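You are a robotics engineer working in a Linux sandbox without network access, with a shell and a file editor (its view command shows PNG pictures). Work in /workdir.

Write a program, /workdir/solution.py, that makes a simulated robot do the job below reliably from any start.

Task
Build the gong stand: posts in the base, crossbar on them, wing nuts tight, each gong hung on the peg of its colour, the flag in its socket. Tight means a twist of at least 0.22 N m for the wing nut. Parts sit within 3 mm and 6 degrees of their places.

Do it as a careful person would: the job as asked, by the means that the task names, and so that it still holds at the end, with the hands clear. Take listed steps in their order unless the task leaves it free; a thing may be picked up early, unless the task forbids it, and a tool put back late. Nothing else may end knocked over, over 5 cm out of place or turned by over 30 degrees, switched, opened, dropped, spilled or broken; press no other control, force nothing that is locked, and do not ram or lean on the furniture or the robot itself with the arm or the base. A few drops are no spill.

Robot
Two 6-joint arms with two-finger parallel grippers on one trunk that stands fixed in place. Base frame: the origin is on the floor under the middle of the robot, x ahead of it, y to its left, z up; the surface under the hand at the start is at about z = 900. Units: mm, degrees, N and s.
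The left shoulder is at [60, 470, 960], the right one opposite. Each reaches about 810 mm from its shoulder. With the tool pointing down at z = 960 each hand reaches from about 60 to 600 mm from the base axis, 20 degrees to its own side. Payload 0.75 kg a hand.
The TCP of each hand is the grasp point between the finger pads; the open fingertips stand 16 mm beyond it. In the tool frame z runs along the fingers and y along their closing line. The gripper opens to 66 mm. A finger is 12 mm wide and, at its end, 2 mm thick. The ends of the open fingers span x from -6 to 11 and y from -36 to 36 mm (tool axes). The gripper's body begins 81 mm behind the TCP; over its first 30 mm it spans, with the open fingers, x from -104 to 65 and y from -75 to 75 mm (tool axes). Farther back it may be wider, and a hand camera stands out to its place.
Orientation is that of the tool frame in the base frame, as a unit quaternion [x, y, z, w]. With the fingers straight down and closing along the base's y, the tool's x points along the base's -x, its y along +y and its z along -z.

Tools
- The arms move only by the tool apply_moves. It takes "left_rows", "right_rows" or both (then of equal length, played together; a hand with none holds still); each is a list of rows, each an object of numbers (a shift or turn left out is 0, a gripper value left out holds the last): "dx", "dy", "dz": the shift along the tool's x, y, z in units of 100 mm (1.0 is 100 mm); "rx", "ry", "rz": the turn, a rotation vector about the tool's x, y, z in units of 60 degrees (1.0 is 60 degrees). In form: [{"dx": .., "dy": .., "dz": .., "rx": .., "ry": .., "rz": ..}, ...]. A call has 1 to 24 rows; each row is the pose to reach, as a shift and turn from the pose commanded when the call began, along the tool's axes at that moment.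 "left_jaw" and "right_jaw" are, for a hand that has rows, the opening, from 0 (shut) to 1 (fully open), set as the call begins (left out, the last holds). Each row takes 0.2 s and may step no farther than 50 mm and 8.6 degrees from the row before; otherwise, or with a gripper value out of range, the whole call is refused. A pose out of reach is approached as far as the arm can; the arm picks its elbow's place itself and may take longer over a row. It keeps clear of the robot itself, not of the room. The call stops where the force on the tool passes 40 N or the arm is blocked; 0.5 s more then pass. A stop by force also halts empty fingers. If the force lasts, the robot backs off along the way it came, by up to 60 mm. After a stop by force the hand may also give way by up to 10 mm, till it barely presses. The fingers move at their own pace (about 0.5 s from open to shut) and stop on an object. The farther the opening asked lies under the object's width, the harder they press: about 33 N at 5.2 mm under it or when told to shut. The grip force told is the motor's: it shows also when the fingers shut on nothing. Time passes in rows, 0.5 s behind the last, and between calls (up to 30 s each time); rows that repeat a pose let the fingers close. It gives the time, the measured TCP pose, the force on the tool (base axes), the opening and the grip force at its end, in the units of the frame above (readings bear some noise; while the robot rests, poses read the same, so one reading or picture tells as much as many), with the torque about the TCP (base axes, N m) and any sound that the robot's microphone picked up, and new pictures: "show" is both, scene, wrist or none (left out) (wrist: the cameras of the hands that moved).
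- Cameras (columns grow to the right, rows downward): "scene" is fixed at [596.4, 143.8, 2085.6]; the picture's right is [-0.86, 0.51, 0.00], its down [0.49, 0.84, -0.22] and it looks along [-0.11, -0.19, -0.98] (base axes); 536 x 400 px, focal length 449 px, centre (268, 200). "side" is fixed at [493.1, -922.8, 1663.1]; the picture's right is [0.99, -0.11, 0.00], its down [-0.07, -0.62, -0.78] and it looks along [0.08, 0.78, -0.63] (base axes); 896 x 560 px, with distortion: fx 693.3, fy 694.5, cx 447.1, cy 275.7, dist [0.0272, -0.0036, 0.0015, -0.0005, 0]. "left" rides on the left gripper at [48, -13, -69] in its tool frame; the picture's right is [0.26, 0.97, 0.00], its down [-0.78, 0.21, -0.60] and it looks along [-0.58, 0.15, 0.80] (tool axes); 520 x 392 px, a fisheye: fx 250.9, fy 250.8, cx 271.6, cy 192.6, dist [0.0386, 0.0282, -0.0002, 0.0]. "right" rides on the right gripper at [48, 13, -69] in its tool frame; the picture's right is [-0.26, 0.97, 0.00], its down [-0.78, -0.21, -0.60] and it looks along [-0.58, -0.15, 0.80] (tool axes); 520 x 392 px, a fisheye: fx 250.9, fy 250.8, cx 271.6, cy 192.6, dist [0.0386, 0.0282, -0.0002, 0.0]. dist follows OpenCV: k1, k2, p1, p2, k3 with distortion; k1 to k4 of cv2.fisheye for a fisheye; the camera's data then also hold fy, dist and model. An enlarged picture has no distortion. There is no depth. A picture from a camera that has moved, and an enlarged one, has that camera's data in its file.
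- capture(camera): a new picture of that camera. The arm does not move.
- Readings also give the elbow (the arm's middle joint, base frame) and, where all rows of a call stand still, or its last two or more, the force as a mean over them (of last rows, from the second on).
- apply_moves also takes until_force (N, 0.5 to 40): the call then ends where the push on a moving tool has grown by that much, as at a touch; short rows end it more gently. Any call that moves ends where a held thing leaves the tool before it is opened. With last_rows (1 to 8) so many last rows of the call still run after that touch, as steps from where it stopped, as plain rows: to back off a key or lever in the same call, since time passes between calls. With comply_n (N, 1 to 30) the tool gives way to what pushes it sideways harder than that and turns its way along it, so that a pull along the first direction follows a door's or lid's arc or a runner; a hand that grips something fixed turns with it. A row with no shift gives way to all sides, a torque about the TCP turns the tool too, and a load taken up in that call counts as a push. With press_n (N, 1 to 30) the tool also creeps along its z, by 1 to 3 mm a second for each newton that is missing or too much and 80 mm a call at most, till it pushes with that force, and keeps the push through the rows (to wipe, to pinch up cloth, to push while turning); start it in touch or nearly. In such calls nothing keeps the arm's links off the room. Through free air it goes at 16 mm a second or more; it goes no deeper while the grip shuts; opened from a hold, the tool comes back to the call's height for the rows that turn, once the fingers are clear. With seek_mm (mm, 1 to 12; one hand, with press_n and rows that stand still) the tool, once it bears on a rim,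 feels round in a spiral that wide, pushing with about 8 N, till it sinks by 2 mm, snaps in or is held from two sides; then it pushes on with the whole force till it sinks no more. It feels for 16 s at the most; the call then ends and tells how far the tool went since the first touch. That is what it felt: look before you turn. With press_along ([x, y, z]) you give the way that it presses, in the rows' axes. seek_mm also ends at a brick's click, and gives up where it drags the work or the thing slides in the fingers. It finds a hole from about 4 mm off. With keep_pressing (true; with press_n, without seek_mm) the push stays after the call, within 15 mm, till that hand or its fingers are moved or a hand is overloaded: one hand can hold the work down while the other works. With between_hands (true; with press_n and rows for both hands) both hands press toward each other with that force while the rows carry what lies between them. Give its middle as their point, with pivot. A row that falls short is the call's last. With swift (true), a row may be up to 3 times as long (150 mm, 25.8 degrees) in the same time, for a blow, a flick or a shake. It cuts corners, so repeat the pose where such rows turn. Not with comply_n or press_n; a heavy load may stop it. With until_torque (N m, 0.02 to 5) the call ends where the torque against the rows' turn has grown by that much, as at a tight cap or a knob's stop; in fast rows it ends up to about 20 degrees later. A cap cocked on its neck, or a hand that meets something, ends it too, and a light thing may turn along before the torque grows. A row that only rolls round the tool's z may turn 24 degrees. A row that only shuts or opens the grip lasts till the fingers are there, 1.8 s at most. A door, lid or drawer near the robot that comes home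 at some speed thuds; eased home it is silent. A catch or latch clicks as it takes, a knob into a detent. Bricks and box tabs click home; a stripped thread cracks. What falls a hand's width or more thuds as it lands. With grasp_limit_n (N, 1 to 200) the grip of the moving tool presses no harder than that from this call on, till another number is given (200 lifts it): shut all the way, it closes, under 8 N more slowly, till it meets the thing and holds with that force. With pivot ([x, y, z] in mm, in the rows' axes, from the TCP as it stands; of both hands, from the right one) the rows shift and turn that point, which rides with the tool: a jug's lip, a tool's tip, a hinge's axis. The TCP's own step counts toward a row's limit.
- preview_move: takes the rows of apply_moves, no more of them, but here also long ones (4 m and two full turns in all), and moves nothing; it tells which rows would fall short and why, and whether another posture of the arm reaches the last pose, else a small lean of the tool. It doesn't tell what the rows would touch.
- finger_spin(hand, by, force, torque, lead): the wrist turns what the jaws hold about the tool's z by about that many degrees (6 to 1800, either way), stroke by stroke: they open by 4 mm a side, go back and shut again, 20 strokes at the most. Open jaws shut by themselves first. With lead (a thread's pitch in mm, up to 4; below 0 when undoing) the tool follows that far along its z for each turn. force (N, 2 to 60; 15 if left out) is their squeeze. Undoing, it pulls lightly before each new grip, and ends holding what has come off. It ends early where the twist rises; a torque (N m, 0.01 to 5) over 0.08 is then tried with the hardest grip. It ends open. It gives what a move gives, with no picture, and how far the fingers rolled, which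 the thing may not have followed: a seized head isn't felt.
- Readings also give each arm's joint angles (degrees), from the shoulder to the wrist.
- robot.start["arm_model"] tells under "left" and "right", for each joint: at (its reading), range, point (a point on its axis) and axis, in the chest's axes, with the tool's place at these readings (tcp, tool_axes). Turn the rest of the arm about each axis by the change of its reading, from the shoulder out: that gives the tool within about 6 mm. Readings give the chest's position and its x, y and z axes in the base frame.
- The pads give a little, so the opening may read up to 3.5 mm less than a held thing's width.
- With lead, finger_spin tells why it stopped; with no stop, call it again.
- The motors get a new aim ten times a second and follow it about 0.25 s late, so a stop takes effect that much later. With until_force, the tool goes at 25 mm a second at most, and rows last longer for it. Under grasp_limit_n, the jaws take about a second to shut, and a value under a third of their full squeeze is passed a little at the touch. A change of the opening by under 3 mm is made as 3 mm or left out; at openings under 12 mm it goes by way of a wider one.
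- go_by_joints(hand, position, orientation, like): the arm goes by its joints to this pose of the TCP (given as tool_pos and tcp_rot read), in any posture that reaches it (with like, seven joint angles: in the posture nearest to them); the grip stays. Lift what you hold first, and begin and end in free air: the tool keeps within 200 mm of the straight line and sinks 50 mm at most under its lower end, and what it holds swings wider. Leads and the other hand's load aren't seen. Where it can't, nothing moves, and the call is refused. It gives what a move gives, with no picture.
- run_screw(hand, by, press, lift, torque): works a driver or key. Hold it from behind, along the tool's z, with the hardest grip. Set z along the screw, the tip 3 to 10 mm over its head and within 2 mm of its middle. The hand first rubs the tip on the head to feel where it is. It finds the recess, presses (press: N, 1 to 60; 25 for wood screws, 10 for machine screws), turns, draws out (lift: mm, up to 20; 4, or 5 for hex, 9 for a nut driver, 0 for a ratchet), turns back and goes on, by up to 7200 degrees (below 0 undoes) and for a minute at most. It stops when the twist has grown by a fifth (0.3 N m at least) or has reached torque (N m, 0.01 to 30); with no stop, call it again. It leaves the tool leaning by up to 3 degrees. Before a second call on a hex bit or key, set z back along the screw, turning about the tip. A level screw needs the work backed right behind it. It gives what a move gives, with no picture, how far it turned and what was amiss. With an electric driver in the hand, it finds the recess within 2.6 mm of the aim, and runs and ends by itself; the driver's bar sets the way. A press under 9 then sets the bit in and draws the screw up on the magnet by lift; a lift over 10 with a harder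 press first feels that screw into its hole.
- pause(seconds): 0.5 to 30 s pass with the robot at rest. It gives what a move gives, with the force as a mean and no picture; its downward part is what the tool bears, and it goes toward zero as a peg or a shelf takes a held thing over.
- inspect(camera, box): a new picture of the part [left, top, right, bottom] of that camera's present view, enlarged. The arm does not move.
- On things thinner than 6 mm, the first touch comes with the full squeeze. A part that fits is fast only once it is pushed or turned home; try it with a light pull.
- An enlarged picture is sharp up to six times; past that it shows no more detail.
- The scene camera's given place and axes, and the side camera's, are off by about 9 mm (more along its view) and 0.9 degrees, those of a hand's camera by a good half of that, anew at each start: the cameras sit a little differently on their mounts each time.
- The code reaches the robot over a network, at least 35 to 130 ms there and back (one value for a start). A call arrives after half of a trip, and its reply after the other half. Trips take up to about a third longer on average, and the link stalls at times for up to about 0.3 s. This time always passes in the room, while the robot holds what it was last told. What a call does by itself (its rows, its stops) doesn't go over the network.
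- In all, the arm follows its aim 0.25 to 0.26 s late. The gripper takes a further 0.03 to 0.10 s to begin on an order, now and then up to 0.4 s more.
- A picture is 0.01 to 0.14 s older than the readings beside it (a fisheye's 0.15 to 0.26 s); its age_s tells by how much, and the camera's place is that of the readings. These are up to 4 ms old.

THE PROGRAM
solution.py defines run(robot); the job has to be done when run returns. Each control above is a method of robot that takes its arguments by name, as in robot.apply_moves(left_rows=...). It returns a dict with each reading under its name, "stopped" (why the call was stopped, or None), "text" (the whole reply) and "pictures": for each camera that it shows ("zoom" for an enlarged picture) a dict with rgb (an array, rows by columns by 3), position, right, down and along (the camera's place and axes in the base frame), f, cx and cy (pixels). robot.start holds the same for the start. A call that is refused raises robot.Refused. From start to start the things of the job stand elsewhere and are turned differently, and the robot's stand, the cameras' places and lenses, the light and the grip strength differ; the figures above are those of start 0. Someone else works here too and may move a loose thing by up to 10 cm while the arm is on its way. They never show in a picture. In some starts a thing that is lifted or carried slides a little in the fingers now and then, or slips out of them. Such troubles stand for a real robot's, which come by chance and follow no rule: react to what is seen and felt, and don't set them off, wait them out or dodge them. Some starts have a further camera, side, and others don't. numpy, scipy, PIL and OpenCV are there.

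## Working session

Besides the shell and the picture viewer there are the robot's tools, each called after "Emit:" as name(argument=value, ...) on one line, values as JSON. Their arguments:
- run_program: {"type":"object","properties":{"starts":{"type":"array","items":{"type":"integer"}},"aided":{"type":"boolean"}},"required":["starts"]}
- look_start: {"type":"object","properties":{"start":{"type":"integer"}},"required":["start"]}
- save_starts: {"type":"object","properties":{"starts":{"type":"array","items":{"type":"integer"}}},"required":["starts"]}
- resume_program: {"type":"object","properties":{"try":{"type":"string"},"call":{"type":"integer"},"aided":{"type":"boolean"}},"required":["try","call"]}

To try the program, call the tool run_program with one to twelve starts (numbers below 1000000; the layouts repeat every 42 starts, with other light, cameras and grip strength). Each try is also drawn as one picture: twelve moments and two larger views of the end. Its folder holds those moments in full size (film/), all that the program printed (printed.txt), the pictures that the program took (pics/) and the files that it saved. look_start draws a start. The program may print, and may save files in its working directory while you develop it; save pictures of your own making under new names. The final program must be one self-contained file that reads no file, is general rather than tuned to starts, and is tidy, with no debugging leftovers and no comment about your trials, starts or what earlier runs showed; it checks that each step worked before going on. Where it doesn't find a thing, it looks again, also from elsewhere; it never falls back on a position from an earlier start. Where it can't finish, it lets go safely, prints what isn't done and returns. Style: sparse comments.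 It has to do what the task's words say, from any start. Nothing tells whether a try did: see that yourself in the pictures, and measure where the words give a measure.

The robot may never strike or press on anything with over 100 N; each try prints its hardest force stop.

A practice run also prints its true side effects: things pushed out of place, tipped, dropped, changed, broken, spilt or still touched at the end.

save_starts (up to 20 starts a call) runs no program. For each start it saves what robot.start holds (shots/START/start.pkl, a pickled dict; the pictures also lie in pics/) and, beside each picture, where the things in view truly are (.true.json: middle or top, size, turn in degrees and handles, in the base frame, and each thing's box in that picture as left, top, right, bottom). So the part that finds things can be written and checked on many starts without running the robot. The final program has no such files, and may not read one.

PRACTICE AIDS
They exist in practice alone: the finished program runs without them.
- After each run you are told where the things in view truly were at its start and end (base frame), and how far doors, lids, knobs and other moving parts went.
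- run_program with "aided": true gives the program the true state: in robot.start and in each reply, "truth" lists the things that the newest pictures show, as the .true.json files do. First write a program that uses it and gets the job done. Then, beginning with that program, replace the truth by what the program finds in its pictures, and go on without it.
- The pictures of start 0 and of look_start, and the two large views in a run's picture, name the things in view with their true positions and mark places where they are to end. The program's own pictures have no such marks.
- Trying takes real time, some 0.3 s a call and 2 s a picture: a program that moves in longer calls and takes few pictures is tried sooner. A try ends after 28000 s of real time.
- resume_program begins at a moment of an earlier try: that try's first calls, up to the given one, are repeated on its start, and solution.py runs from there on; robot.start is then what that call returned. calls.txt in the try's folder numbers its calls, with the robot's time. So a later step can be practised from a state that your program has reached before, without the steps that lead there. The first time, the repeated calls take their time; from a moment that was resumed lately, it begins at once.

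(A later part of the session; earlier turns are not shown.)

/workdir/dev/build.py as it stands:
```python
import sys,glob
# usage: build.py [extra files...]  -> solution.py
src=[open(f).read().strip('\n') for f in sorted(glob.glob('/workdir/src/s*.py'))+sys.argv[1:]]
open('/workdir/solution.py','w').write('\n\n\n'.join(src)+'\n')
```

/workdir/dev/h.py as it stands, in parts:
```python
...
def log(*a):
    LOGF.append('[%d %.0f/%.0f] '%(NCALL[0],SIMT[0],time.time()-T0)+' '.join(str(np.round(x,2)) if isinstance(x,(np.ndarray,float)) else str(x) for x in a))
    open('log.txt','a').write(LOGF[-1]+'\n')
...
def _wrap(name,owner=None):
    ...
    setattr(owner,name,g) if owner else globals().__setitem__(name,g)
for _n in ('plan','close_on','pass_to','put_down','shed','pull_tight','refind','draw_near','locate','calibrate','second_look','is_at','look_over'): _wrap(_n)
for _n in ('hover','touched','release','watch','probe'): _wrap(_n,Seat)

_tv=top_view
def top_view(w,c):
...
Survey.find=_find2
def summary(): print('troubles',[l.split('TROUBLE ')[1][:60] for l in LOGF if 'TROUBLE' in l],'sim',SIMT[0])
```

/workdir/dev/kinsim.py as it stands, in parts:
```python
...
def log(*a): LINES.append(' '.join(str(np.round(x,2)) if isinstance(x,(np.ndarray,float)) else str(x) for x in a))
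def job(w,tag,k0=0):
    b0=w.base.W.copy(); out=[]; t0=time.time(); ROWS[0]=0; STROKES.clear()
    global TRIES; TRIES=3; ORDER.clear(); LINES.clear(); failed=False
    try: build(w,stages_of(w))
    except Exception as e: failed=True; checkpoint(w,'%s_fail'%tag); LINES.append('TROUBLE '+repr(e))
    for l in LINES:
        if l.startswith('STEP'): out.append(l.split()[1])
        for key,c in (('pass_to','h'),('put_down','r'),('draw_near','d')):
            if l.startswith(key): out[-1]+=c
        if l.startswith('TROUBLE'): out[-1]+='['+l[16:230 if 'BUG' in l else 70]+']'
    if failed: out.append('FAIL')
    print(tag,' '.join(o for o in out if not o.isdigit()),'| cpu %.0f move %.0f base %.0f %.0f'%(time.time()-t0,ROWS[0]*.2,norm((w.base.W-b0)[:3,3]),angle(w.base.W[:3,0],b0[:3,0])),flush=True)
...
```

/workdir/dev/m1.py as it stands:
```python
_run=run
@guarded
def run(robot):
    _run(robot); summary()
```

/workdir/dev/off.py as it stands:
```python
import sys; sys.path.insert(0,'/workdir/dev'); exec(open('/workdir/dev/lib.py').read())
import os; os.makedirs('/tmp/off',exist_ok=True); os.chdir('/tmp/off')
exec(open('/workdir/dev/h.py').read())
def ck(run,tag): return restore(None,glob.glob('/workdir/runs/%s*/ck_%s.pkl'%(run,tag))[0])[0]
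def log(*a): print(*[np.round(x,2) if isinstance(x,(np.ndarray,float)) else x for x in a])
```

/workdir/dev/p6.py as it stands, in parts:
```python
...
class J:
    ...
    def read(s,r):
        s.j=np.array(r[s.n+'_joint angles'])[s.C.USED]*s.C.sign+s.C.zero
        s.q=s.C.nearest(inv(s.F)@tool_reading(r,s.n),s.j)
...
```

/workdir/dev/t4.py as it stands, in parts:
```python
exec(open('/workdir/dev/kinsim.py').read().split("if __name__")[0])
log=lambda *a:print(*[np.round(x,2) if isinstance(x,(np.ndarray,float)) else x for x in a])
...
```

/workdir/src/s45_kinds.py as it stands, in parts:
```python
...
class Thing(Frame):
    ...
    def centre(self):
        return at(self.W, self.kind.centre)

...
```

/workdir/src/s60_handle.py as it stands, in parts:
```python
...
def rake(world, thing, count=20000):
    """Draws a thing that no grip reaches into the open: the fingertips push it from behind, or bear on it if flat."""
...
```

```bash
cd /workdir/dev; export OMP_NUM_THREADS=1 OPENBLAS_NUM_THREADS=1; cat > /tmp/e.py <<'E'
import re
s=open('h.py').read()
s=s.replace("'is_at','look_over'): _wrap(_n)","'is_at','look_over'): _wrap(_n)\n_rake=rake\ndef rake(w,t):\n    log('RAKE',t.name,t.centre.round()); _rake(w,t)")
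s=s.replace("""def summary(): print('troubles',[l.split('TROUBLE ')[1][:60] for l in LOGF if 'TROUBLE' in l],'sim',SIMT[0])""",
"""def summary(): print('troubles',list(collections.Counter(l.split('TROUBLE ')[1][:44] for l in LOGF if 'TROUBLE' in l).items())[:6],'sim',SIMT[0])""")
open('h.py','w').write(s)
s=open('kinsim.py').read()
s=s.replace("def job(w,tag,k0=0):\n","def job(w,tag,k0=0):\n    if not hasattr(w,'first') or w.first is None: w.first=None; w.rim=np.r_[w.rim,[(1,0,-w.base.centre[0]-35)]]\n")
s=s.replace("('draw_near','d'))","('draw_near','d'),('RAKE','k'))")
open('kinsim.py','w').write(s)
E
python3 /tmp/e.py; (timeout 560 python3 kinsim.py 029_start8 029_start12 20 21 22 > /tmp/k1.txt 2>&1 &) ; timeout 560 python3 kinsim.py 029_start9 029_start16 23 24 25 > /tmp/k2.txt 2>&1; sleep 5; cat /tmp/k1.txt /tmp/k2.txt
```

```text
029_start8 7h 9h 11h | cpu 92 move 727 base 0 0
Traceback (most recent call last):
  File "/workdir/dev/kinsim.py", line 72, in <module>
    job(ck(s,'0') if '_' in s else world_of(int(s)),s)
        ~~^^^^^^^
  File "<string>", line 4, in ck
IndexError: list index out of range
029_start9 0[eError("'NoneType' object has no attribute 'pixels'")] FAIL | cpu 0 move 21 base 0 0
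029_start16 0h 2h 3r 5d 6d | cpu 68 move 745 base 24 2
23 0h 2h 3r | cpu 69 move 656 base 0 0
24 2h 5d 7h 9h 10h 11h 12h | cpu 59 move 808 base 51 20
25 2h 5d 7h 9h 10h 11h 12h | cpu 64 move 787 base 47 20
```

```bash
cd /workdir/dev; python3 build.py h.py m1.py; pgrep -af kinsim
```

```text
(no output)
```

Emit:
run_program(starts=[8,9,12,15,16,17,18,20])

```text
start 8: the program ran to its end; ended at 1798 s after 976 calls; force stops 0; side effects: none; picture: runs/030_start8/film.png
truly, at the start (base frame, mm): gong stand base middle [424.0, -53.0, 917.0], turned -88.0 degrees; square post middle [412.0, -309.0, 974.0], turned -88.0 degrees; square post middle [413.0, -359.0, 974.0], turned -88.0 degrees; white gong middle [338.0, 289.0, 942.0], turned -110.0 degrees; yellow gong middle [390.0, 209.0, 940.0], turned -110.0 degrees; orange gong middle [429.0, 318.0, 938.0], turned -110.0 degrees; red gong middle [357.0, 344.0, 936.0], turned -110.0 degrees; green gong middle [409.0, 263.0, 935.0], turned -110.0 degrees; blue gong middle [318.0, 234.0, 933.0], turned -110.0 degrees; crossbar middle [299.0, -90.0, 914.0], turned 77.0 degrees; wind flag middle [416.0, -426.0, 942.0], turned -88.0 degrees; wing nut middle [277.0, -283.0, 908.0], turned -66.0 degrees; wing nut middle [481.0, -297.0, 908.0], turned -46.0 degrees; slotted gong holder middle [374.0, 276.0, 908.0], turned -110.0 degrees; wax tin lid middle [525.0, -170.0, 919.0], turned -90.0 degrees; paste wax tin middle [525.0, -170.0, 910.0], turned -90.0 degrees
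truly, at the end (base frame, mm): gong stand base middle [424.0, -53.0, 917.0], turned -88.0 degrees; square post middle [418.0, 82.0, 977.0], turned -1.0 degrees; square post middle [429.0, -188.0, 977.0], turned -90.0 degrees; white gong middle [394.0, 49.0, 1003.0], turned -88.0 degrees; yellow gong middle [396.0, 2.0, 1005.0], turned -87.0 degrees; orange gong middle [399.0, -41.0, 1007.0], turned -88.0 degrees; red gong middle [400.0, -81.0, 1009.0], turned -88.0 degrees; green gong middle [400.0, -119.0, 1011.0], turned -88.0 degrees; blue gong middle [402.0, -156.0, 1012.0], turned 92.0 degrees; crossbar middle [410.0, -53.0, 1034.0], turned -88.0 degrees; wind flag middle [424.0, -69.0, 1071.0], turned -88.0 degrees; wing nut middle [418.0, 82.0, 1045.0], turned 70.0 degrees; wing nut middle [429.0, -188.0, 1045.0], turned 57.0 degrees; post holder middle [412.0, -360.0, 912.0], turned -87.0 degrees; empty rifle magazine middle [525.0, 635.0, 927.0], turned -78.0 degrees; hex key middle [525.0, 530.0, 902.0], turned -70.0 degrees
The gong stand is built.
troubles [('Lost the wing nut is not where it was though', 1)] sim 1797.8
calls 976 real 2105

start 9: the program ran to its end; ended at 1898 s after 1049 calls; force stops 0; side effects: none; picture: runs/030_start9/film.png
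truly, at the start (base frame, mm): gong stand base middle [510.0, -7.0, 917.0], turned -90.0 degrees; square post middle [519.0, -201.0, 974.0], turned -90.0 degrees; square post middle [519.0, -251.0, 974.0], turned -90.0 degrees; white gong middle [401.0, 327.0, 942.0], turned -106.0 degrees; yellow gong middle [458.0, 251.0, 940.0], turned -106.0 degrees; orange gong middle [490.0, 362.0, 938.0], turned -106.0 degrees; red gong middle [417.0, 383.0, 936.0], turned -106.0 degrees; green gong middle [474.0, 306.0, 935.0], turned -106.0 degrees; blue gong middle [385.0, 272.0, 933.0], turned -106.0 degrees; crossbar middle [402.0, 37.0, 914.0], turned -97.0 degrees; wind flag middle [518.0, -317.0, 942.0], turned -90.0 degrees; wing nut middle [584.0, -315.0, 908.0], turned -88.0 degrees; wing nut middle [445.0, -264.0, 908.0], turned 84.0 degrees; slotted gong holder middle [437.0, 317.0, 908.0], turned -106.0 degrees; post holder middle [519.0, -251.0, 912.0], turned -90.0 degrees; wax tin lid middle [625.0, -120.0, 919.0], turned -90.0 degrees
truly, at the end (base frame, mm): gong stand base middle [503.0, -6.0, 917.0], turned -88.0 degrees; square post middle [497.0, 129.0, 977.0], turned 0.0 degrees; square post middle [508.0, -140.0, 977.0], turned 179.0 degrees; white gong middle [473.0, 95.0, 1003.0], turned -88.0 degrees; yellow gong middle [474.0, 48.0, 1005.0], turned -87.0 degrees; orange gong middle [477.0, 5.0, 1007.0], turned -87.0 degrees; red gong middle [479.0, -35.0, 1009.0], turned 92.0 degrees; green gong middle [481.0, -73.0, 1011.0], turned 92.0 degrees; blue gong middle [482.0, -109.0, 1012.0], turned 92.0 degrees; crossbar middle [489.0, -6.0, 1034.0], turned -87.0 degrees; wind flag middle [503.0, -21.0, 1071.0], turned -88.0 degrees; wing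 nut middle [507.0, -140.0, 1045.0], turned 162.0 degrees; wing nut middle [497.0, 129.0, 1045.0], turned 105.0 degrees; slotted gong holder middle [436.0, 318.0, 908.0], turned -107.0 degrees; hex key middle [625.0, 580.0, 902.0], turned -70.0 degrees; empty rifle magazine middle [625.0, 685.0, 927.0], turned -78.0 degrees
The gong stand is built.
troubles [] sim 1898.5
calls 1049 real 2161

start 12: the program ran to its end; ended at 2871 s after 1607 calls; force stops 0; side effects: none; picture: runs/030_start12/film.png
truly, at the start (base frame, mm): gong stand base middle [443.0, 14.0, 917.0], turned -89.0 degrees; square post middle [379.0, -250.0, 974.0], turned -96.0 degrees; square post middle [374.0, -300.0, 974.0], turned -96.0 degrees; white gong middle [374.0, 294.0, 942.0], turned -98.0 degrees; yellow gong middle [440.0, 226.0, 940.0], turned -98.0 degrees; orange gong middle [457.0, 341.0, 938.0], turned -98.0 degrees; red gong middle [382.0, 352.0, 936.0], turned -98.0 degrees; green gong middle [449.0, 283.0, 935.0], turned -98.0 degrees; blue gong middle [365.0, 237.0, 933.0], turned -98.0 degrees; crossbar middle [337.0, 19.0, 914.0], turned -85.0 degrees; wind flag middle [367.0, -366.0, 942.0], turned -96.0 degrees; wing nut middle [288.0, -226.0, 908.0], turned -85.0 degrees; wing nut middle [513.0, -188.0, 908.0], turned 15.0 degrees; slotted gong holder middle [411.0, 289.0, 908.0], turned -98.0 degrees; post holder middle [374.0, -300.0, 912.0], turned -96.0 degrees; wax tin lid middle [575.0, -120.0, 919.0], turned -90.0 degrees
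truly, at the end (base frame, mm): gong stand base middle [443.0, 14.0, 917.0], turned -89.0 degrees; square post middle [440.0, 149.0, 977.0], turned -2.0 degrees; square post middle [446.0, -121.0, 977.0], turned -92.0 degrees; white gong middle [416.0, 117.0, 1003.0], turned -89.0 degrees; yellow gong middle [416.0, 69.0, 1005.0], turned -89.0 degrees; orange gong middle [465.0, 376.0, 928.0], turned 76.0 degrees; red gong middle [418.0, -13.0, 1009.0], turned -89.0 degrees; green gong middle [419.0, -51.0, 1011.0], turned -89.0 degrees; blue gong middle [442.0, -81.0, 920.0], turned -5.0 degrees; crossbar middle [430.0, 15.0, 1034.0], turned -89.0 degrees; wind flag middle [366.0, -366.0, 942.0], turned -96.0 degrees; wing nut middle [446.0, -121.0, 1045.0], turned 155.0 degrees; wing nut middle [440.0, 149.0, 1045.0], turned 103.0 degrees; post holder middle [372.0, -300.0, 912.0], turned -96.0 degrees; hex key middle [575.0, 580.0, 902.0], turned -70.0 degrees; slotted gong holder middle [410.0, 290.0, 908.0], turned -99.0 degrees
truly, parts that move: top store unit drawer slides from 0 (shut) to 475 (open) mm: 0 at the start, 0 to 0 on the way, 0 at the end
Gave up: the blue gong is nowhere to be seen.
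Not done: the blue gong on its peg, the orange gong on its peg, the flag in its socket.
troubles [('Lost the crossbar is not where it was though', 1), ('Slipped the blue gong slipped from the right', 1), ('Trouble the blue gong is nowhere to be seen ', 8), ('Slipped the white gong slipped from the left', 1), ('Slipped the orange gong slipped from the lef', 1), ('Trouble the orange gong is nowhere to be see', 8)] sim 2870.5
calls 1607 real 3336

start 15: the program ran to its end; ended at 1754 s after 951 calls; force stops 0; side effects: none; picture: runs/030_start15/film.png
truly, at the start (base frame, mm): gong stand base middle [454.0, -10.0, 917.0], turned -92.0 degrees; square post middle [435.0, -242.0, 974.0], turned -95.0 degrees; square post middle [431.0, -292.0, 974.0], turned -95.0 degrees; white gong middle [387.0, 340.0, 942.0], turned -110.0 degrees; yellow gong middle [440.0, 260.0, 940.0], turned -110.0 degrees; orange gong middle [478.0, 369.0, 938.0], turned -110.0 degrees; red gong middle [407.0, 395.0, 936.0], turned -110.0 degrees; green gong middle [459.0, 315.0, 935.0], turned -110.0 degrees; blue gong middle [368.0, 286.0, 933.0], turned -110.0 degrees; crossbar middle [352.0, 10.0, 914.0], turned -90.0 degrees; wind flag middle [425.0, -358.0, 942.0], turned -95.0 degrees; wing nut middle [302.0, -38.0, 908.0], turned 90.0 degrees; wing nut middle [328.0, -187.0, 908.0], turned -75.0 degrees; slotted gong holder middle [423.0, 328.0, 908.0], turned -110.0 degrees; post holder middle [431.0, -292.0, 912.0], turned -95.0 degrees; wax tin lid middle [575.0, -120.0, 919.0], turned -90.0 degrees
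truly, at the end (base frame, mm): gong stand base middle [453.0, -10.0, 917.0], turned -92.0 degrees; square post middle [459.0, 125.0, 977.0], turned -5.0 degrees; square post middle [448.0, -145.0, 977.0], turned -95.0 degrees; white gong middle [433.0, 94.0, 1003.0], turned -92.0 degrees; yellow gong middle [432.0, 47.0, 1005.0], turned -92.0 degrees; orange gong middle [429.0, 4.0, 1007.0], turned -92.0 degrees; red gong middle [428.0, -36.0, 1009.0], turned -92.0 degrees; green gong middle [426.0, -74.0, 1011.0], turned 87.0 degrees; blue gong middle [424.0, -111.0, 1012.0], turned 87.0 degrees; crossbar middle [440.0, -9.0, 1034.0], turned -92.0 degrees; wind flag middle [453.0, -27.0, 1070.0], turned -92.0 degrees; wing nut middle [458.0, 125.0, 1045.0], turned 68.0 degrees; wing nut middle [448.0, -145.0, 1045.0], turned 67.0 degrees; slotted gong holder middle [422.0, 328.0, 908.0], turned -110.0 degrees; hex key middle [575.0, 580.0, 902.0], turned -70.0 degrees; post holder middle [430.0, -293.0, 912.0], turned -96.0 degrees
The gong stand is built.
troubles [] sim 1753.6
calls 951 real 2006

start 16: the program ran to its end; ended at 2474 s after 1475 calls; force stops 0; side effects: none; picture: runs/030_start16/film.png
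truly, at the start (base frame, mm): gong stand base middle [527.0, 22.0, 917.0], turned -92.0 degrees; square post middle [539.0, -247.0, 974.0], turned -83.0 degrees; square post middle [545.0, -297.0, 974.0], turned -83.0 degrees; white gong middle [431.0, 332.0, 942.0], turned -91.0 degrees; yellow gong middle [506.0, 273.0, 940.0], turned -91.0 degrees; orange gong middle [508.0, 389.0, 938.0], turned -91.0 degrees; red gong middle [432.0, 390.0, 936.0], turned -91.0 degrees; green gong middle [507.0, 331.0, 935.0], turned -91.0 degrees; blue gong middle [430.0, 274.0, 933.0], turned -91.0 degrees; crossbar middle [417.0, 33.0, 914.0], turned -94.0 degrees; wind flag middle [552.0, -363.0, 942.0], turned -83.0 degrees; wing nut middle [357.0, -161.0, 908.0], turned 84.0 degrees; wing nut middle [459.0, -197.0, 908.0], turned -56.0 degrees; wax tin lid middle [625.0, -120.0, 919.0], turned -90.0 degrees; post holder middle [545.0, -297.0, 912.0], turned -83.0 degrees; felt wax dauber middle [615.0, -195.0, 927.0], turned -90.0 degrees
truly, at the end (base frame, mm): gong stand base middle [505.0, 17.0, 917.0], turned -96.0 degrees; square post middle [519.0, 151.0, 977.0], turned 82.0 degrees; square post middle [491.0, -118.0, 977.0], turned -97.0 degrees; white gong middle [491.0, 121.0, 1003.0], turned -96.0 degrees; yellow gong middle [504.0, 259.0, 926.0], turned -91.0 degrees; orange gong middle [481.0, 31.0, 1007.0], turned -95.0 degrees; red gong middle [478.0, -9.0, 1009.0], turned -95.0 degrees; green gong middle [474.0, -46.0, 1011.0], turned -95.0 degrees; blue gong middle [471.0, -83.0, 1012.0], turned -95.0 degrees; crossbar middle [492.0, 18.0, 1034.0], turned -96.0 degrees; wind flag middle [552.0, -363.0, 942.0], turned -83.0 degrees; wing nut middle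 [519.0, 151.0, 1045.0], turned 155.0 degrees; wing nut middle [491.0, -118.0, 1045.0], turned 62.0 degrees; slotted gong holder middle [467.0, 332.0, 908.0], turned -91.0 degrees; hex key middle [625.0, 580.0, 902.0], turned -70.0 degrees; empty rifle magazine middle [625.0, 685.0, 927.0], turned -78.0 degrees
truly, parts that move: top store unit drawer slides from 0 (shut) to 475 (open) mm: 0 at the start, 0 to 0 on the way, 0 at the end
Gave up: the yellow gong is nowhere to be seen.
Not done: the yellow gong on its peg, the flag in its socket.
troubles [('Lost the crossbar is not where it was though', 1), ('Slipped the wing nut slipped from the left h', 1), ('Slipped the yellow gong slipped from the lef', 1), ('Trouble the yellow gong is nowhere to be see', 8)] sim 2474.4
calls 1475 real 2774

start 17: the program ran to its end; ended at 1756 s after 1000 calls; force stops 0; side effects: none; picture: runs/030_start17/film.png
truly, at the start (base frame, mm): gong stand base middle [530.0, -99.0, 917.0], turned -89.0 degrees; square post middle [524.0, -315.0, 974.0], turned -79.0 degrees; square post middle [533.0, -364.0, 974.0], turned -79.0 degrees; white gong middle [435.0, 207.0, 942.0], turned -105.0 degrees; yellow gong middle [494.0, 131.0, 940.0], turned -105.0 degrees; orange gong middle [523.0, 244.0, 938.0], turned -105.0 degrees; red gong middle [450.0, 263.0, 936.0], turned -105.0 degrees; green gong middle [509.0, 188.0, 935.0], turned -105.0 degrees; blue gong middle [420.0, 151.0, 933.0], turned -105.0 degrees; crossbar middle [424.0, -134.0, 914.0], turned -88.0 degrees; wind flag middle [546.0, -429.0, 942.0], turned -79.0 degrees; wing nut middle [348.0, -148.0, 908.0], turned 111.0 degrees; wing nut middle [406.0, -408.0, 908.0], turned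 -29.0 degrees; empty rifle magazine middle [625.0, 585.0, 927.0], turned -78.0 degrees; post holder middle [533.0, -364.0, 912.0], turned -79.0 degrees; wax tin lid middle [625.0, -220.0, 919.0], turned -90.0 degrees
truly, at the end (base frame, mm): gong stand base middle [474.0, -70.0, 917.0], turned -72.0 degrees; square post middle [431.0, 59.0, 977.0], turned -73.0 degrees; square post middle [516.0, -198.0, 977.0], turned 16.0 degrees; white gong middle [416.0, 19.0, 1003.0], turned -71.0 degrees; yellow gong middle [432.0, -25.0, 1005.0], turned 108.0 degrees; orange gong middle [446.0, -66.0, 1007.0], turned 109.0 degrees; red gong middle [459.0, -104.0, 1009.0], turned 108.0 degrees; green gong middle [471.0, -140.0, 1011.0], turned 108.0 degrees; blue gong middle [482.0, -175.0, 1012.0], turned 108.0 degrees; crossbar middle [461.0, -74.0, 1034.0], turned -71.0 degrees; wind flag middle [477.0, -84.0, 1071.0], turned -71.0 degrees; wing nut middle [431.0, 59.0, 1045.0], turned 106.0 degrees; wing nut middle [516.0, -198.0, 1045.0], turned 166.0 degrees; post holder middle [534.0, -364.0, 912.0], turned -79.0 degrees; empty rifle magazine middle [625.0, 585.0, 927.0], turned -78.0 degrees; hex key middle [625.0, 480.0, 902.0], turned -70.0 degrees
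truly, parts that move: top store unit drawer slides from 0 (shut) to 475 (open) mm: 0 at the start, 0 to 0 on the way, 0 at the end
The gong stand is built.
troubles [] sim 1756.2
calls 1000 real 2018

start 18: the program ran to its end; ended at 1690 s after 987 calls; force stops 0; side effects: none; picture: runs/030_start18/film.png
truly, at the start (base frame, mm): gong stand base middle [476.0, -17.0, 917.0], turned 89.0 degrees; square post middle [416.0, -225.0, 974.0], turned -75.0 degrees; square post middle [428.0, -274.0, 974.0], turned -75.0 degrees; white gong middle [354.0, 288.0, 942.0], turned -86.0 degrees; yellow gong middle [434.0, 236.0, 940.0], turned -86.0 degrees; orange gong middle [425.0, 351.0, 938.0], turned -86.0 degrees; red gong middle [350.0, 346.0, 936.0], turned -86.0 degrees; green gong middle [430.0, 294.0, 935.0], turned -86.0 degrees; blue gong middle [358.0, 230.0, 933.0], turned -86.0 degrees; crossbar middle [355.0, 2.0, 914.0], turned -76.0 degrees; wind flag middle [445.0, -338.0, 942.0], turned -75.0 degrees; wing nut middle [293.0, -349.0, 908.0], turned -88.0 degrees; wing nut middle [317.0, -195.0, 908.0], turned 78.0 degrees; slotted gong holder middle [392.0, 291.0, 908.0], turned -86.0 degrees; post holder middle [428.0, -274.0, 912.0], turned -75.0 degrees; wax tin lid middle [575.0, -120.0, 919.0], turned -90.0 degrees
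truly, at the end (base frame, mm): gong stand base middle [476.0, -17.0, 917.0], turned 89.0 degrees; square post middle [478.0, 118.0, 977.0], turned -3.0 degrees; square post middle [475.0, -152.0, 977.0], turned 177.0 degrees; white gong middle [451.0, 85.0, 1003.0], turned -90.0 degrees; yellow gong middle [451.0, 38.0, 1005.0], turned -91.0 degrees; orange gong middle [450.0, -5.0, 1007.0], turned -90.0 degrees; red gong middle [450.0, -45.0, 1009.0], turned -91.0 degrees; green gong middle [451.0, -83.0, 1011.0], turned 89.0 degrees; blue gong middle [450.0, -120.0, 1012.0], turned 89.0 degrees; crossbar middle [463.0, -17.0, 1034.0], turned -90.0 degrees; wind flag middle [475.0, -35.0, 1070.0], turned -90.0 degrees; wing nut middle [475.0, -152.0, 1045.0], turned 126.0 degrees; wing nut middle [477.0, 118.0, 1045.0], turned 103.0 degrees; hex key middle [575.0, 580.0, 902.0], turned -70.0 degrees; slotted gong holder middle [391.0, 291.0, 908.0], turned -86.0 degrees; empty rifle magazine middle [575.0, 685.0, 927.0], turned -78.0 degrees
The gong stand is built.
troubles [] sim 1689.7
calls 987 real 1963

start 20: the program ran to its end; ended at 1636 s after 908 calls; force stops 0; side effects: none; picture: runs/030_start20/film.png
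truly, at the start (base frame, mm): gong stand base middle [408.0, 18.0, 917.0], turned -98.0 degrees; square post middle [411.0, -261.0, 974.0], turned -100.0 degrees; square post middle [403.0, -311.0, 974.0], turned -100.0 degrees; white gong middle [359.0, 314.0, 942.0], turned -85.0 degrees; yellow gong middle [439.0, 263.0, 940.0], turned -85.0 degrees; orange gong middle [429.0, 378.0, 938.0], turned -85.0 degrees; red gong middle [354.0, 372.0, 936.0], turned -85.0 degrees; green gong middle [434.0, 320.0, 935.0], turned -85.0 degrees; blue gong middle [364.0, 256.0, 933.0], turned -85.0 degrees; crossbar middle [307.0, 56.0, 914.0], turned -91.0 degrees; wind flag middle [392.0, -376.0, 942.0], turned -100.0 degrees; wing nut middle [246.0, 13.0, 908.0], turned -110.0 degrees; wing nut middle [305.0, -351.0, 908.0], turned 27.0 degrees; slotted gong holder middle [396.0, 317.0, 908.0], turned -85.0 degrees; post holder middle [403.0, -311.0, 912.0], turned -100.0 degrees; rifle scope middle [575.0, 142.0, 929.0], turned -88.0 degrees
truly, at the end (base frame, mm): gong stand base middle [408.0, 18.0, 917.0], turned -98.0 degrees; square post middle [426.0, 152.0, 977.0], turned -8.0 degrees; square post middle [390.0, -115.0, 977.0], turned -101.0 degrees; white gong middle [396.0, 122.0, 1003.0], turned -98.0 degrees; yellow gong middle [391.0, 76.0, 1005.0], turned -98.0 degrees; orange gong middle [386.0, 33.0, 1007.0], turned -97.0 degrees; red gong middle [381.0, -7.0, 1009.0], turned -97.0 degrees; green gong middle [374.0, -44.0, 1011.0], turned -97.0 degrees; blue gong middle [369.0, -81.0, 1012.0], turned -98.0 degrees; crossbar middle [395.0, 20.0, 1034.0], turned -98.0 degrees; wind flag middle [405.0, 3.0, 1071.0], turned -99.0 degrees; wing nut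 middle [426.0, 152.0, 1045.0], turned -4.0 degrees; wing nut middle [390.0, -115.0, 1045.0], turned 142.0 degrees; hex key middle [525.0, 580.0, 902.0], turned -70.0 degrees; empty rifle magazine middle [525.0, 685.0, 927.0], turned -78.0 degrees; post holder middle [401.0, -310.0, 912.0], turned -100.0 degrees
truly, parts that move: top store unit drawer slides from 0 (shut) to 475 (open) mm: 0 at the start, 0 to 0 on the way, 0 at the end
The gong stand is built.
troubles [('Lost the wing nut is not where it was though', 1)] sim 1635.9
calls 908 real 1880
```

```bash
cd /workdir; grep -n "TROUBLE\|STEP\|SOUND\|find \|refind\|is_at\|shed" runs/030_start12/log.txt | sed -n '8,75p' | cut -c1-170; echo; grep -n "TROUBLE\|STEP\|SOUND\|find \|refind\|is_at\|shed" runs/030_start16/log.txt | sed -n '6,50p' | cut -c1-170
```

```text
164:[139 298/363] STEP 1 a post in the base
199:[179 354/431] STEP 2 the crossbar on the posts
202:[183 363/440] TROUBLE Lost the crossbar is not where it was thought to be reach_for<pick<bring<lay_bar<attempt<attempt 
203:[183 363/440] STEP 2 the crossbar on the posts
205:[203 384/475] find scene crossbar True [317. -44. 914.] [ 0. -0.  1.] 6s
209:[206 397/481] refind 41.0s  crossbar None [317. -43. 914.]
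260:[259 448/562] STEP 3 a wing nut on its stud
308:[315 572/752] STEP 4 a wing nut on its stud
347:[356 649/860] STEP 5 a wing nut tight
393:[483 876/1113] STEP 6 a wing nut tight
439:[616 1112/1396] STEP 7 the blue gong on its peg
454:[651 1193/1471] TROUBLE Slipped the blue gong slipped from the right hand review<send<_send2<_send4<play<follow<travel<go<enter<hang_gong<attempt<attempt 
455:[651 1193/1471] STEP 7 the blue gong on its peg
456:[653 1196/1473] shed 1.9s right None
458:[669 1204/1492] find scene blue gong True [ 748. -105.  902.] [-0.  1. -0.] 6s
463:[674 1222/1503] find right blue gong False [ 352.  -55. 1059.] [-0.3  0.2  0.9] 1s
465:[677 1226/1513] find right blue gong False [ 352.  -55. 1059.] [-0.3  0.2  0.9] 6s
467:[680 1236/1525] find right blue gong False [ 352.  -55. 1059.] [-0.3  0.2  0.9] 7s
472:[686 1245/1541] find left blue gong False [ 352.  -55. 1059.] [-0.3  0.2  0.9] 11s
475:[690 1255/1552] find left blue gong False [ 352.  -55. 1059.] [-0.3  0.2  0.9] 8s
476:[692 1264/1557] find right blue gong False [ 352.  -55. 1059.] [-0.3  0.2  0.9] 1s
477:[694 1268/1562] find right blue gong False [ 352.  -55. 1059.] [-0.3  0.2  0.9] 1s
478:[696 1273/1570] find left blue gong False [ 352.  -55. 1059.] [-0.3  0.2  0.9] 4s
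480:[699 1280/1582] find left blue gong False [ 352.  -55. 1059.] [-0.3  0.2  0.9] 7s
481:[699 1280/1582] TROUBLE Trouble the blue gong is nowhere to be seen locate<refind<attempt<attempt 
482:[699 1280/1582] STEP 7 the blue gong on its peg
484:[715 1295/1603] find scene blue gong True [ 749. -108.  902.] [0. 1. 0.] 6s
493:[724 1315/1626] find right blue gong False [ 352.  -55. 1059.] [-0.3  0.2  0.9] 12s
494:[726 1324/1630] find right blue gong False [ 352.  -55. 1059.] [-0.3  0.2  0.9] 1s
495:[728 1328/1634] find right blue gong False [ 352.  -55. 1059.] [-0.3  0.2  0.9] 1s
500:[735 1337/1653] find left blue gong False [ 352.  -55. 1059.] [-0.3  0.2  0.9] 12s
502:[738 1348/1666] find left blue gong False [ 352.  -55. 1059.] [-0.3  0.2  0.9] 8s
503:[740 1356/1670] find right blue gong False [ 352.  -55. 1059.] [-0.3  0.2  0.9] 1s
504:[742 1361/1677] find right blue gong False [ 352.  -55. 1059.] [-0.3  0.2  0.9] 2s
506:[745 1368/1691] find left blue gong False [ 352.  -55. 1059.] [-0.3  0.2  0.9] 9s
508:[748 1376/1701] find left blue gong False [ 352.  -55. 1059.] [-0.3  0.2  0.9] 8s
509:[748 1376/1701] TROUBLE Trouble the blue gong is nowhere to be seen locate<refind<attempt<attempt 
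510:[748 1376/1701] STEP 8 the white gong on its peg
516:[756 1394/1713] TROUBLE Slipped the white gong slipped from the left hand review<send<_send2<_send4<play<line<pick<bring<fetch<hang_gong<attempt<attempt 
517:[756 1394/1713] STEP 8 the white gong on its peg
518:[758 1398/1715] shed 2.1s left None
522:[763 1410/1724] is_at 4.1s  white gong gong holder  True [371. 295. 943.] [408. 290. 908.]
523:[763 1410/1724] refind 9.1s  white gong None [371. 295. 943.]
554:[803 1464/1790] STEP 9 the red gong on its peg
585:[847 1527/1857] STEP 10 the yellow gong on its peg
616:[890 1582/1919] STEP 11 the green gong on its peg
647:[933 1653/1995] STEP 12 the orange gong on its peg
655:[947 1681/2017] TROUBLE Slipped the orange gong slipped from the left hand review<send<_send2<_send4<play<follow<travel<go<enter<hang_gong<attempt<attempt 
656:[947 1681/2017] STEP 12 the orange gong on its peg
657:[949 1683/2019] shed 1.9s left None
662:[969 1695/2045] find scene orange gong False [ 439.  286. 1014.] [-0.1  0.1  1. ] 10s
663:[971 1708/2055] find left orange gong False [ 439.  286. 1014.] [-0.1  0.1  1. ] 5s
664:[973 1715/2067] find left orange gong False [ 439.  286. 1014.] [-0.1  0.1  1. ] 7s
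665:[975 1723/2074] find left orange gong False [ 439.  286. 1014.] [-0.1  0.1  1. ] 2s
666:[977 1729/2083] find left orange gong False [ 439.  286. 1014.] [-0.1  0.1  1. ] 5s
667:[979 1736/2094] find left orange gong False [ 439.  286. 1014.] [-0.1  0.1  1. ] 6s
669:[982 1747/2107] find right orange gong False [ 439.  286. 1014.] [-0.1  0.1  1. ] 6s
670:[984 1753/2113] find right orange gong False [ 439.  286. 1014.] [-0.1  0.1  1. ] 3s
671:[986 1759/2119] find right orange gong False [ 439.  286. 1014.] [-0.1  0.1  1. ] 2s
672:[988 1764/2127] find right orange gong False [ 439.  286. 1014.] [-0.1  0.1  1. ] 4s
673:[988 1764/2127] TROUBLE Trouble the orange gong is nowhere to be seen locate<refind<attempt<attempt 
674:[988 1764/2127] STEP 12 the orange gong on its peg
679:[1008 1779/2151] find scene orange gong False [ 439.  286. 1014.] [-0.1  0.1  1. ] 8s
680:[1010 1790/2156] find left orange gong False [ 439.  286. 1014.] [-0.1  0.1  1. ] 2s
681:[1012 1796/2164] find left orange gong False [ 439.  286. 1014.] [-0.1  0.1  1. ] 4s
684:[1016 1802/2174] find left orange gong False [ 439.  286. 1014.] [-0.1  0.1  1. ] 6s
685:[1018 1810/2180] find left orange gong False [ 439.  286. 1014.] [-0.1  0.1  1. ] 2s
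690:[1024 1814/2192] find left orange gong False [ 439.  286. 1014.] [-0.1  0.1  1. ] 8s

102:[79 188/263] find scene wing nut True [ 457. -195.  909.] [0. 1. 0.] 22s
105:[79 188/264] STEP 0 a post in the base
152:[149 308/377] STEP 1 a post in the base
187:[191 362/439] STEP 2 the crossbar on the posts
190:[197 382/455] TROUBLE Lost the crossbar is not where it was thought to be reach_for<pick<bring<lay_bar<attempt<attempt 
191:[197 382/455] STEP 2 the crossbar on the posts
193:[223 406/496] find scene crossbar True [387.  84. 914.] [ 0. -0.  1.] 6s
197:[225 418/500] refind 45.8s  crossbar None [387.  84. 914.]
284:[329 559/697] STEP 3 a wing nut on its stud
301:[371 665/817] TROUBLE Slipped the wing nut slipped from the left hand review<send<_send2<_send4<play<follow<travel<go<enter<start_nut<attempt<attempt 
302:[371 665/817] STEP 3 a wing nut on its stud
303:[373 668/819] shed 1.9s left None
305:[395 676/841] find scene wing nut True [409. -77. 911.] [-0.  0.  1.] 5s
309:[397 688/845] refind 25.8s  wing nut None [409. -77. 911.]
342:[432 750/918] STEP 4 a wing nut on its stud
386:[470 822/1005] STEP 5 a wing nut tight
445:[632 1102/1310] STEP 6 a wing nut tight
504:[826 1412/1656] STEP 7 the blue gong on its peg
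535:[873 1478/1725] STEP 8 the white gong on its peg
566:[916 1541/1797] STEP 9 the red gong on its peg
597:[954 1596/1858] STEP 10 the yellow gong on its peg
603:[969 1622/1877] TROUBLE Slipped the yellow gong slipped from the left hand review<send<_send2<_send4<play<line<pick<bring<fetch<hang_gong<attempt<attempt 
604:[969 1622/1877] STEP 10 the yellow gong on its peg
605:[971 1625/1879] shed 2.4s left None
611:[977 1640/1891] is_at 4.2s  yellow gong gong holder  False [500. 275. 975.] [465. 333. 908.]
613:[997 1640/1908] find scene yellow gong True [434. 533. 902.] [-0.  1.  0.] 5s
618:[1002 1660/1925] find left yellow gong False [500. 275. 975.] [-0.  0.  1.] 7s
619:[1004 1668/1935] find left yellow gong False [500. 275. 975.] [-0.  0.  1.] 5s
622:[1008 1677/1950] find left yellow gong False [500. 275. 975.] [-0.  0.  1.] 10s
624:[1011 1686/1962] find left yellow gong False [500. 275. 975.] [-0.  0.  1.] 8s
625:[1013 1694/1967] find left yellow gong False [500. 275. 975.] [-0.  0.  1.] 1s
626:[1016 1702/1975] find right yellow gong False [500. 275. 975.] [-0.  0.  1.] 1s
627:[1018 1707/1981] find right yellow gong False [500. 275. 975.] [-0.  0.  1.] 2s
628:[1020 1712/1987] find right yellow gong False [500. 275. 975.] [-0.  0.  1.] 2s
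629:[1022 1716/1992] find right yellow gong False [500. 275. 975.] [-0.  0.  1.] 2s
630:[1022 1716/1992] TROUBLE Trouble the yellow gong is nowhere to be seen locate<refind<attempt<attempt 
631:[1022 1716/1992] STEP 10 the yellow gong on its peg
637:[1029 1735/2005] is_at 5.1s  yellow gong gong holder  False [500. 275. 975.] [465. 333. 908.]
642:[1052 1735/2028] find scene yellow gong False [500. 275. 975.] [-0.  0.  1.] 9s
643:[1055 1753/2035] find left yellow gong False [500. 275. 975.] [-0.  0.  1.] 1s
644:[1057 1758/2044] find left yellow gong False [500. 275. 975.] [-0.  0.  1.] 5s
645:[1059 1766/2056] find left yellow gong False [500. 275. 975.] [-0.  0.  1.] 6s
646:[1061 1775/2066] find left yellow gong False [500. 275. 975.] [-0.  0.  1.] 4s
647:[1063 1782/2074] find left yellow gong False [500. 275. 975.] [-0.  0.  1.] 3s
648:[1066 1792/2082] find right yellow gong False [500. 275. 975.] [-0.  0.  1.] 1s
```

```bash
cd /workdir; ls runs/030_start12/top*.jpg runs/030_start16/top*.jpg | tr '\n' ' '; python3 - <<'E'
import cv2,numpy as np,glob
def big(run):
    return [f for f in sorted(glob.glob('/workdir/runs/%s/top*.jpg'%run))]
def crop(f,x,y,h=110,k=2.2):
    im=cv2.imread(f); u,v=int(x-150),int(600-y); c=im[max(v-h,0):v+h,max(u-h,0):u+h]; return cv2.resize(c,None,fx=k,fy=k,interpolation=cv2.INTER_CUBIC)
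R='/workdir/runs/'
ims=[crop(R+'030_start12/top0669.jpg',442,-81),crop(R+'030_start12/top0969.jpg',450,350),crop(R+'030_start16/top0997.jpg',490,290)]
cv2.imwrite('/workdir/pics/m.png',np.hstack(ims))
E
```

```text
runs/030_start12/top0019.jpg runs/030_start12/top0202.jpg runs/030_start12/top0668.jpg runs/030_start12/top0674.jpg runs/030_start12/top0676.jpg runs/030_start12/top0679.jpg runs/030_start12/top0682.jpg runs/030_start12/top0688.jpg runs/030_start12/top0692.jpg runs/030_start12/top0694.jpg runs/030_start12/top0696.jpg runs/030_start12/top0698.jpg runs/030_start12/top0714.jpg runs/030_start12/top0720.jpg runs/030_start12/top0726.jpg runs/030_start12/top0728.jpg runs/030_start12/top0731.jpg runs/030_start12/top0737.jpg runs/030_start12/top0740.jpg runs/030_start12/top0742.jpg runs/030_start12/top0744.jpg runs/030_start12/top0747.jpg runs/030_start12/top0965.jpg runs/030_start12/top0971.jpg runs/030_start12/top0973.jpg runs/030_start12/top0975.jpg runs/030_start12/top0977.jpg runs/030_start12/top0979.jpg runs/030_start12/top0981.jpg runs/030_start12/top0984.jpg runs/030_start12/top0986.jpg runs/030_start12/top0988.jpg runs/030_start12/top1004.jpg runs/030_start12/top1010.jpg runs/030_start12/top1012.jpg runs/030_start12/top1014.jpg runs/030_start12/top1018.jpg runs/030_start12/top1020.jpg runs/030_start12/top1027.jpg runs/030_start12/top1031.jpg runs/030_start12/top1033.jpg runs/030_start12/top1035.jpg runs/030_start12/top1051.jpg runs/030_start12/top1057.jpg runs/030_start12/top1063.jpg runs/030_start12/top1065.jpg runs/030_start12/top1067.jpg runs/030_start12/top1072.jpg runs/030_start12/top1076.jpg runs/030_start12/top1078.jpg runs/030_start12/top1080.jpg runs/030_start12/top1082.jpg runs/030_start12/top1097.jpg runs/030_start12/top1104.jpg runs/030_start12/top1106.jpg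 runs/030_start12/top1108.jpg runs/030_start12/top1114.jpg runs/030_start12/top1121.jpg runs/030_start12/top1125.jpg runs/030_start12/top1127.jpg runs/030_start12/top1129.jpg runs/030_start12/top1131.jpg runs/030_start12/top1149.jpg runs/030_start12/top1156.jpg runs/030_start12/top1158.jpg runs/030_start12/top1160.jpg runs/030_start12/top1162.jpg runs/030_start12/top1168.jpg runs/030_start12/top1172.jpg runs/030_start12/top1174.jpg runs/030_start12/top1176.jpg runs/030_start12/top1179.jpg runs/030_start12/top1194.jpg runs/030_start12/top1200.jpg runs/030_start12/top1202.jpg runs/030_start12/top1206.jpg runs/030_start12/top1210.jpg runs/030_start12/top1212.jpg runs/030_start12/top1217.jpg runs/030_start12/top1223.jpg runs/030_start12/top1225.jpg runs/030_start12/top1227.jpg runs/030_start12/top1243.jpg runs/030_start12/top1249.jpg runs/030_start12/top1251.jpg runs/030_start12/top1253.jpg runs/030_start12/top1255.jpg runs/030_start12/top1258.jpg runs/030_start12/top1263.jpg runs/030_start12/top1265.jpg runs/030_start12/top1267.jpg runs/030_start12/top1269.jpg runs/030_start12/top1285.jpg runs/030_start12/top1291.jpg runs/030_start12/top1295.jpg runs/030_start12/top1299.jpg runs/030_start12/top1301.jpg runs/030_start12/top1303.jpg runs/030_start12/top1308.jpg runs/030_start12/top1310.jpg runs/030_start12/top1312.jpg runs/030_start12/top1314.jpg runs/030_start12/top1330.jpg runs/030_start12/top1336.jpg runs/030_start12/top1342.jpg runs/030_start12/top1344.jpg runs/030_start12/top1346.jpg runs/030_start12/top1352.jpg runs/030_start12/top1358.jpg runs/030_start12/top1360.jpg runs/030_start12/top1362.jpg runs/030_start12/top1365.jpg runs/030_start12/top1383.jpg runs/030_start12/top1389.jpg runs/030_start12/top1395.jpg runs/030_start12/top1397.jpg runs/030_start12/top1403.jpg runs/030_start12/top1408.jpg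 runs/030_start12/top1414.jpg runs/030_start12/top1416.jpg runs/030_start12/top1418.jpg runs/030_start12/top1423.jpg runs/030_start12/top1442.jpg runs/030_start12/top1448.jpg runs/030_start12/top1450.jpg runs/030_start12/top1452.jpg runs/030_start12/top1458.jpg runs/030_start12/top1464.jpg runs/030_start12/top1470.jpg runs/030_start12/top1472.jpg runs/030_start12/top1474.jpg runs/030_start12/top1476.jpg runs/030_start12/top1491.jpg runs/030_start12/top1497.jpg runs/030_start12/top1499.jpg runs/030_start12/top1503.jpg runs/030_start12/top1505.jpg runs/030_start12/top1507.jpg runs/030_start12/top1512.jpg runs/030_start12/top1514.jpg runs/030_start12/top1516.jpg runs/030_start12/top1518.jpg runs/030_start12/top1534.jpg runs/030_start12/top1540.jpg runs/030_start12/top1543.jpg runs/030_start12/top1545.jpg runs/030_start12/top1547.jpg runs/030_start12/top1550.jpg runs/030_start12/top1552.jpg runs/030_start12/top1558.jpg runs/030_start12/top1560.jpg runs/030_start12/top1562.jpg runs/030_start12/top1578.jpg runs/030_start12/top1584.jpg runs/030_start12/top1586.jpg runs/030_start12/top1588.jpg runs/030_start12/top1590.jpg runs/030_start12/top1593.jpg runs/030_start12/top1598.jpg runs/030_start12/top1600.jpg runs/030_start12/top1602.jpg runs/030_start12/top1604.jpg runs/030_start16/top0024.jpg runs/030_start16/top0222.jpg runs/030_start16/top0394.jpg runs/030_start16/top0996.jpg runs/030_start16/top1002.jpg runs/030_start16/top1004.jpg runs/030_start16/top1006.jpg runs/030_start16/top1010.jpg runs/030_start16/top1013.jpg runs/030_start16/top1016.jpg runs/030_start16/top1018.jpg runs/030_start16/top1020.jpg runs/030_start16/top1022.jpg runs/030_start16/top1048.jpg runs/030_start16/top1055.jpg runs/030_start16/top1057.jpg runs/030_start16/top1059.jpg runs/030_start16/top1061.jpg runs/030_start16/top1063.jpg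 runs/030_start16/top1066.jpg runs/030_start16/top1068.jpg runs/030_start16/top1070.jpg runs/030_start16/top1072.jpg runs/030_start16/top1176.jpg runs/030_start16/top1182.jpg runs/030_start16/top1184.jpg runs/030_start16/top1186.jpg runs/030_start16/top1191.jpg runs/030_start16/top1193.jpg runs/030_start16/top1197.jpg runs/030_start16/top1201.jpg runs/030_start16/top1203.jpg runs/030_start16/top1205.jpg runs/030_start16/top1229.jpg runs/030_start16/top1235.jpg runs/030_start16/top1237.jpg runs/030_start16/top1239.jpg runs/030_start16/top1241.jpg runs/030_start16/top1243.jpg runs/030_start16/top1247.jpg runs/030_start16/top1250.jpg runs/030_start16/top1252.jpg runs/030_start16/top1254.jpg runs/030_start16/top1281.jpg runs/030_start16/top1287.jpg runs/030_start16/top1290.jpg runs/030_start16/top1292.jpg runs/030_start16/top1297.jpg runs/030_start16/top1302.jpg runs/030_start16/top1305.jpg runs/030_start16/top1307.jpg runs/030_start16/top1309.jpg runs/030_start16/top1311.jpg runs/030_start16/top1335.jpg runs/030_start16/top1342.jpg runs/030_start16/top1345.jpg runs/030_start16/top1347.jpg runs/030_start16/top1351.jpg runs/030_start16/top1355.jpg runs/030_start16/top1359.jpg runs/030_start16/top1361.jpg runs/030_start16/top1363.jpg runs/030_start16/top1365.jpg runs/030_start16/top1390.jpg runs/030_start16/top1396.jpg runs/030_start16/top1399.jpg runs/030_start16/top1401.jpg runs/030_start16/top1403.jpg runs/030_start16/top1407.jpg runs/030_start16/top1414.jpg runs/030_start16/top1416.jpg runs/030_start16/top1418.jpg runs/030_start16/top1420.jpg runs/030_start16/top1445.jpg runs/030_start16/top1451.jpg runs/030_start16/top1453.jpg runs/030_start16/top1455.jpg runs/030_start16/top1458.jpg runs/030_start16/top1461.jpg runs/030_start16/top1465.jpg runs/030_start16/top1468.jpg runs/030_start16/top1470.jpg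 runs/030_start16/top1472.jpg [ WARN:0@0.009] global loadsave.cpp:275 findDecoder imread_('/workdir/runs/030_start12/top0669.jpg'): can't open/read file: check file path/integrity
Traceback (most recent call last):
  File "<stdin>", line 7, in <module>
  File "<stdin>", line 5, in crop
TypeError: 'NoneType' object is not subscriptable
```

```bash
cd /workdir; python3 - <<'E'
import cv2,numpy as np,glob
def crop(f,x,y,h=110,k=2.2):
    im=cv2.imread(f); u,v=int(x-150),int(600-y); c=im[max(v-h,0):v+h,max(u-h,0):u+h]; return cv2.resize(c,None,fx=k,fy=k,interpolation=cv2.INTER_CUBIC)
R='/workdir/runs/'
ims=[crop(R+'030_start12/top0668.jpg',442,-81),crop(R+'030_start12/top0965.jpg',450,350),crop(R+'030_start16/top0996.jpg',490,290)]
cv2.imwrite('/workdir/pics/m.png',np.hstack(ims))
E
ls runs/030_start12/film | head -20; df -h /workdir | tail -1
```

```text
00_0s.png
01_84s.png
02_205s.png
03_384s.png
04_738s.png
05_1009s.png
06_1204s.png
07_1596s.png
08_2031s.png
09_2346s.png
10_2619s.png
11_2871s.png
/dev/vda        252G   23G   59G  29% /
```

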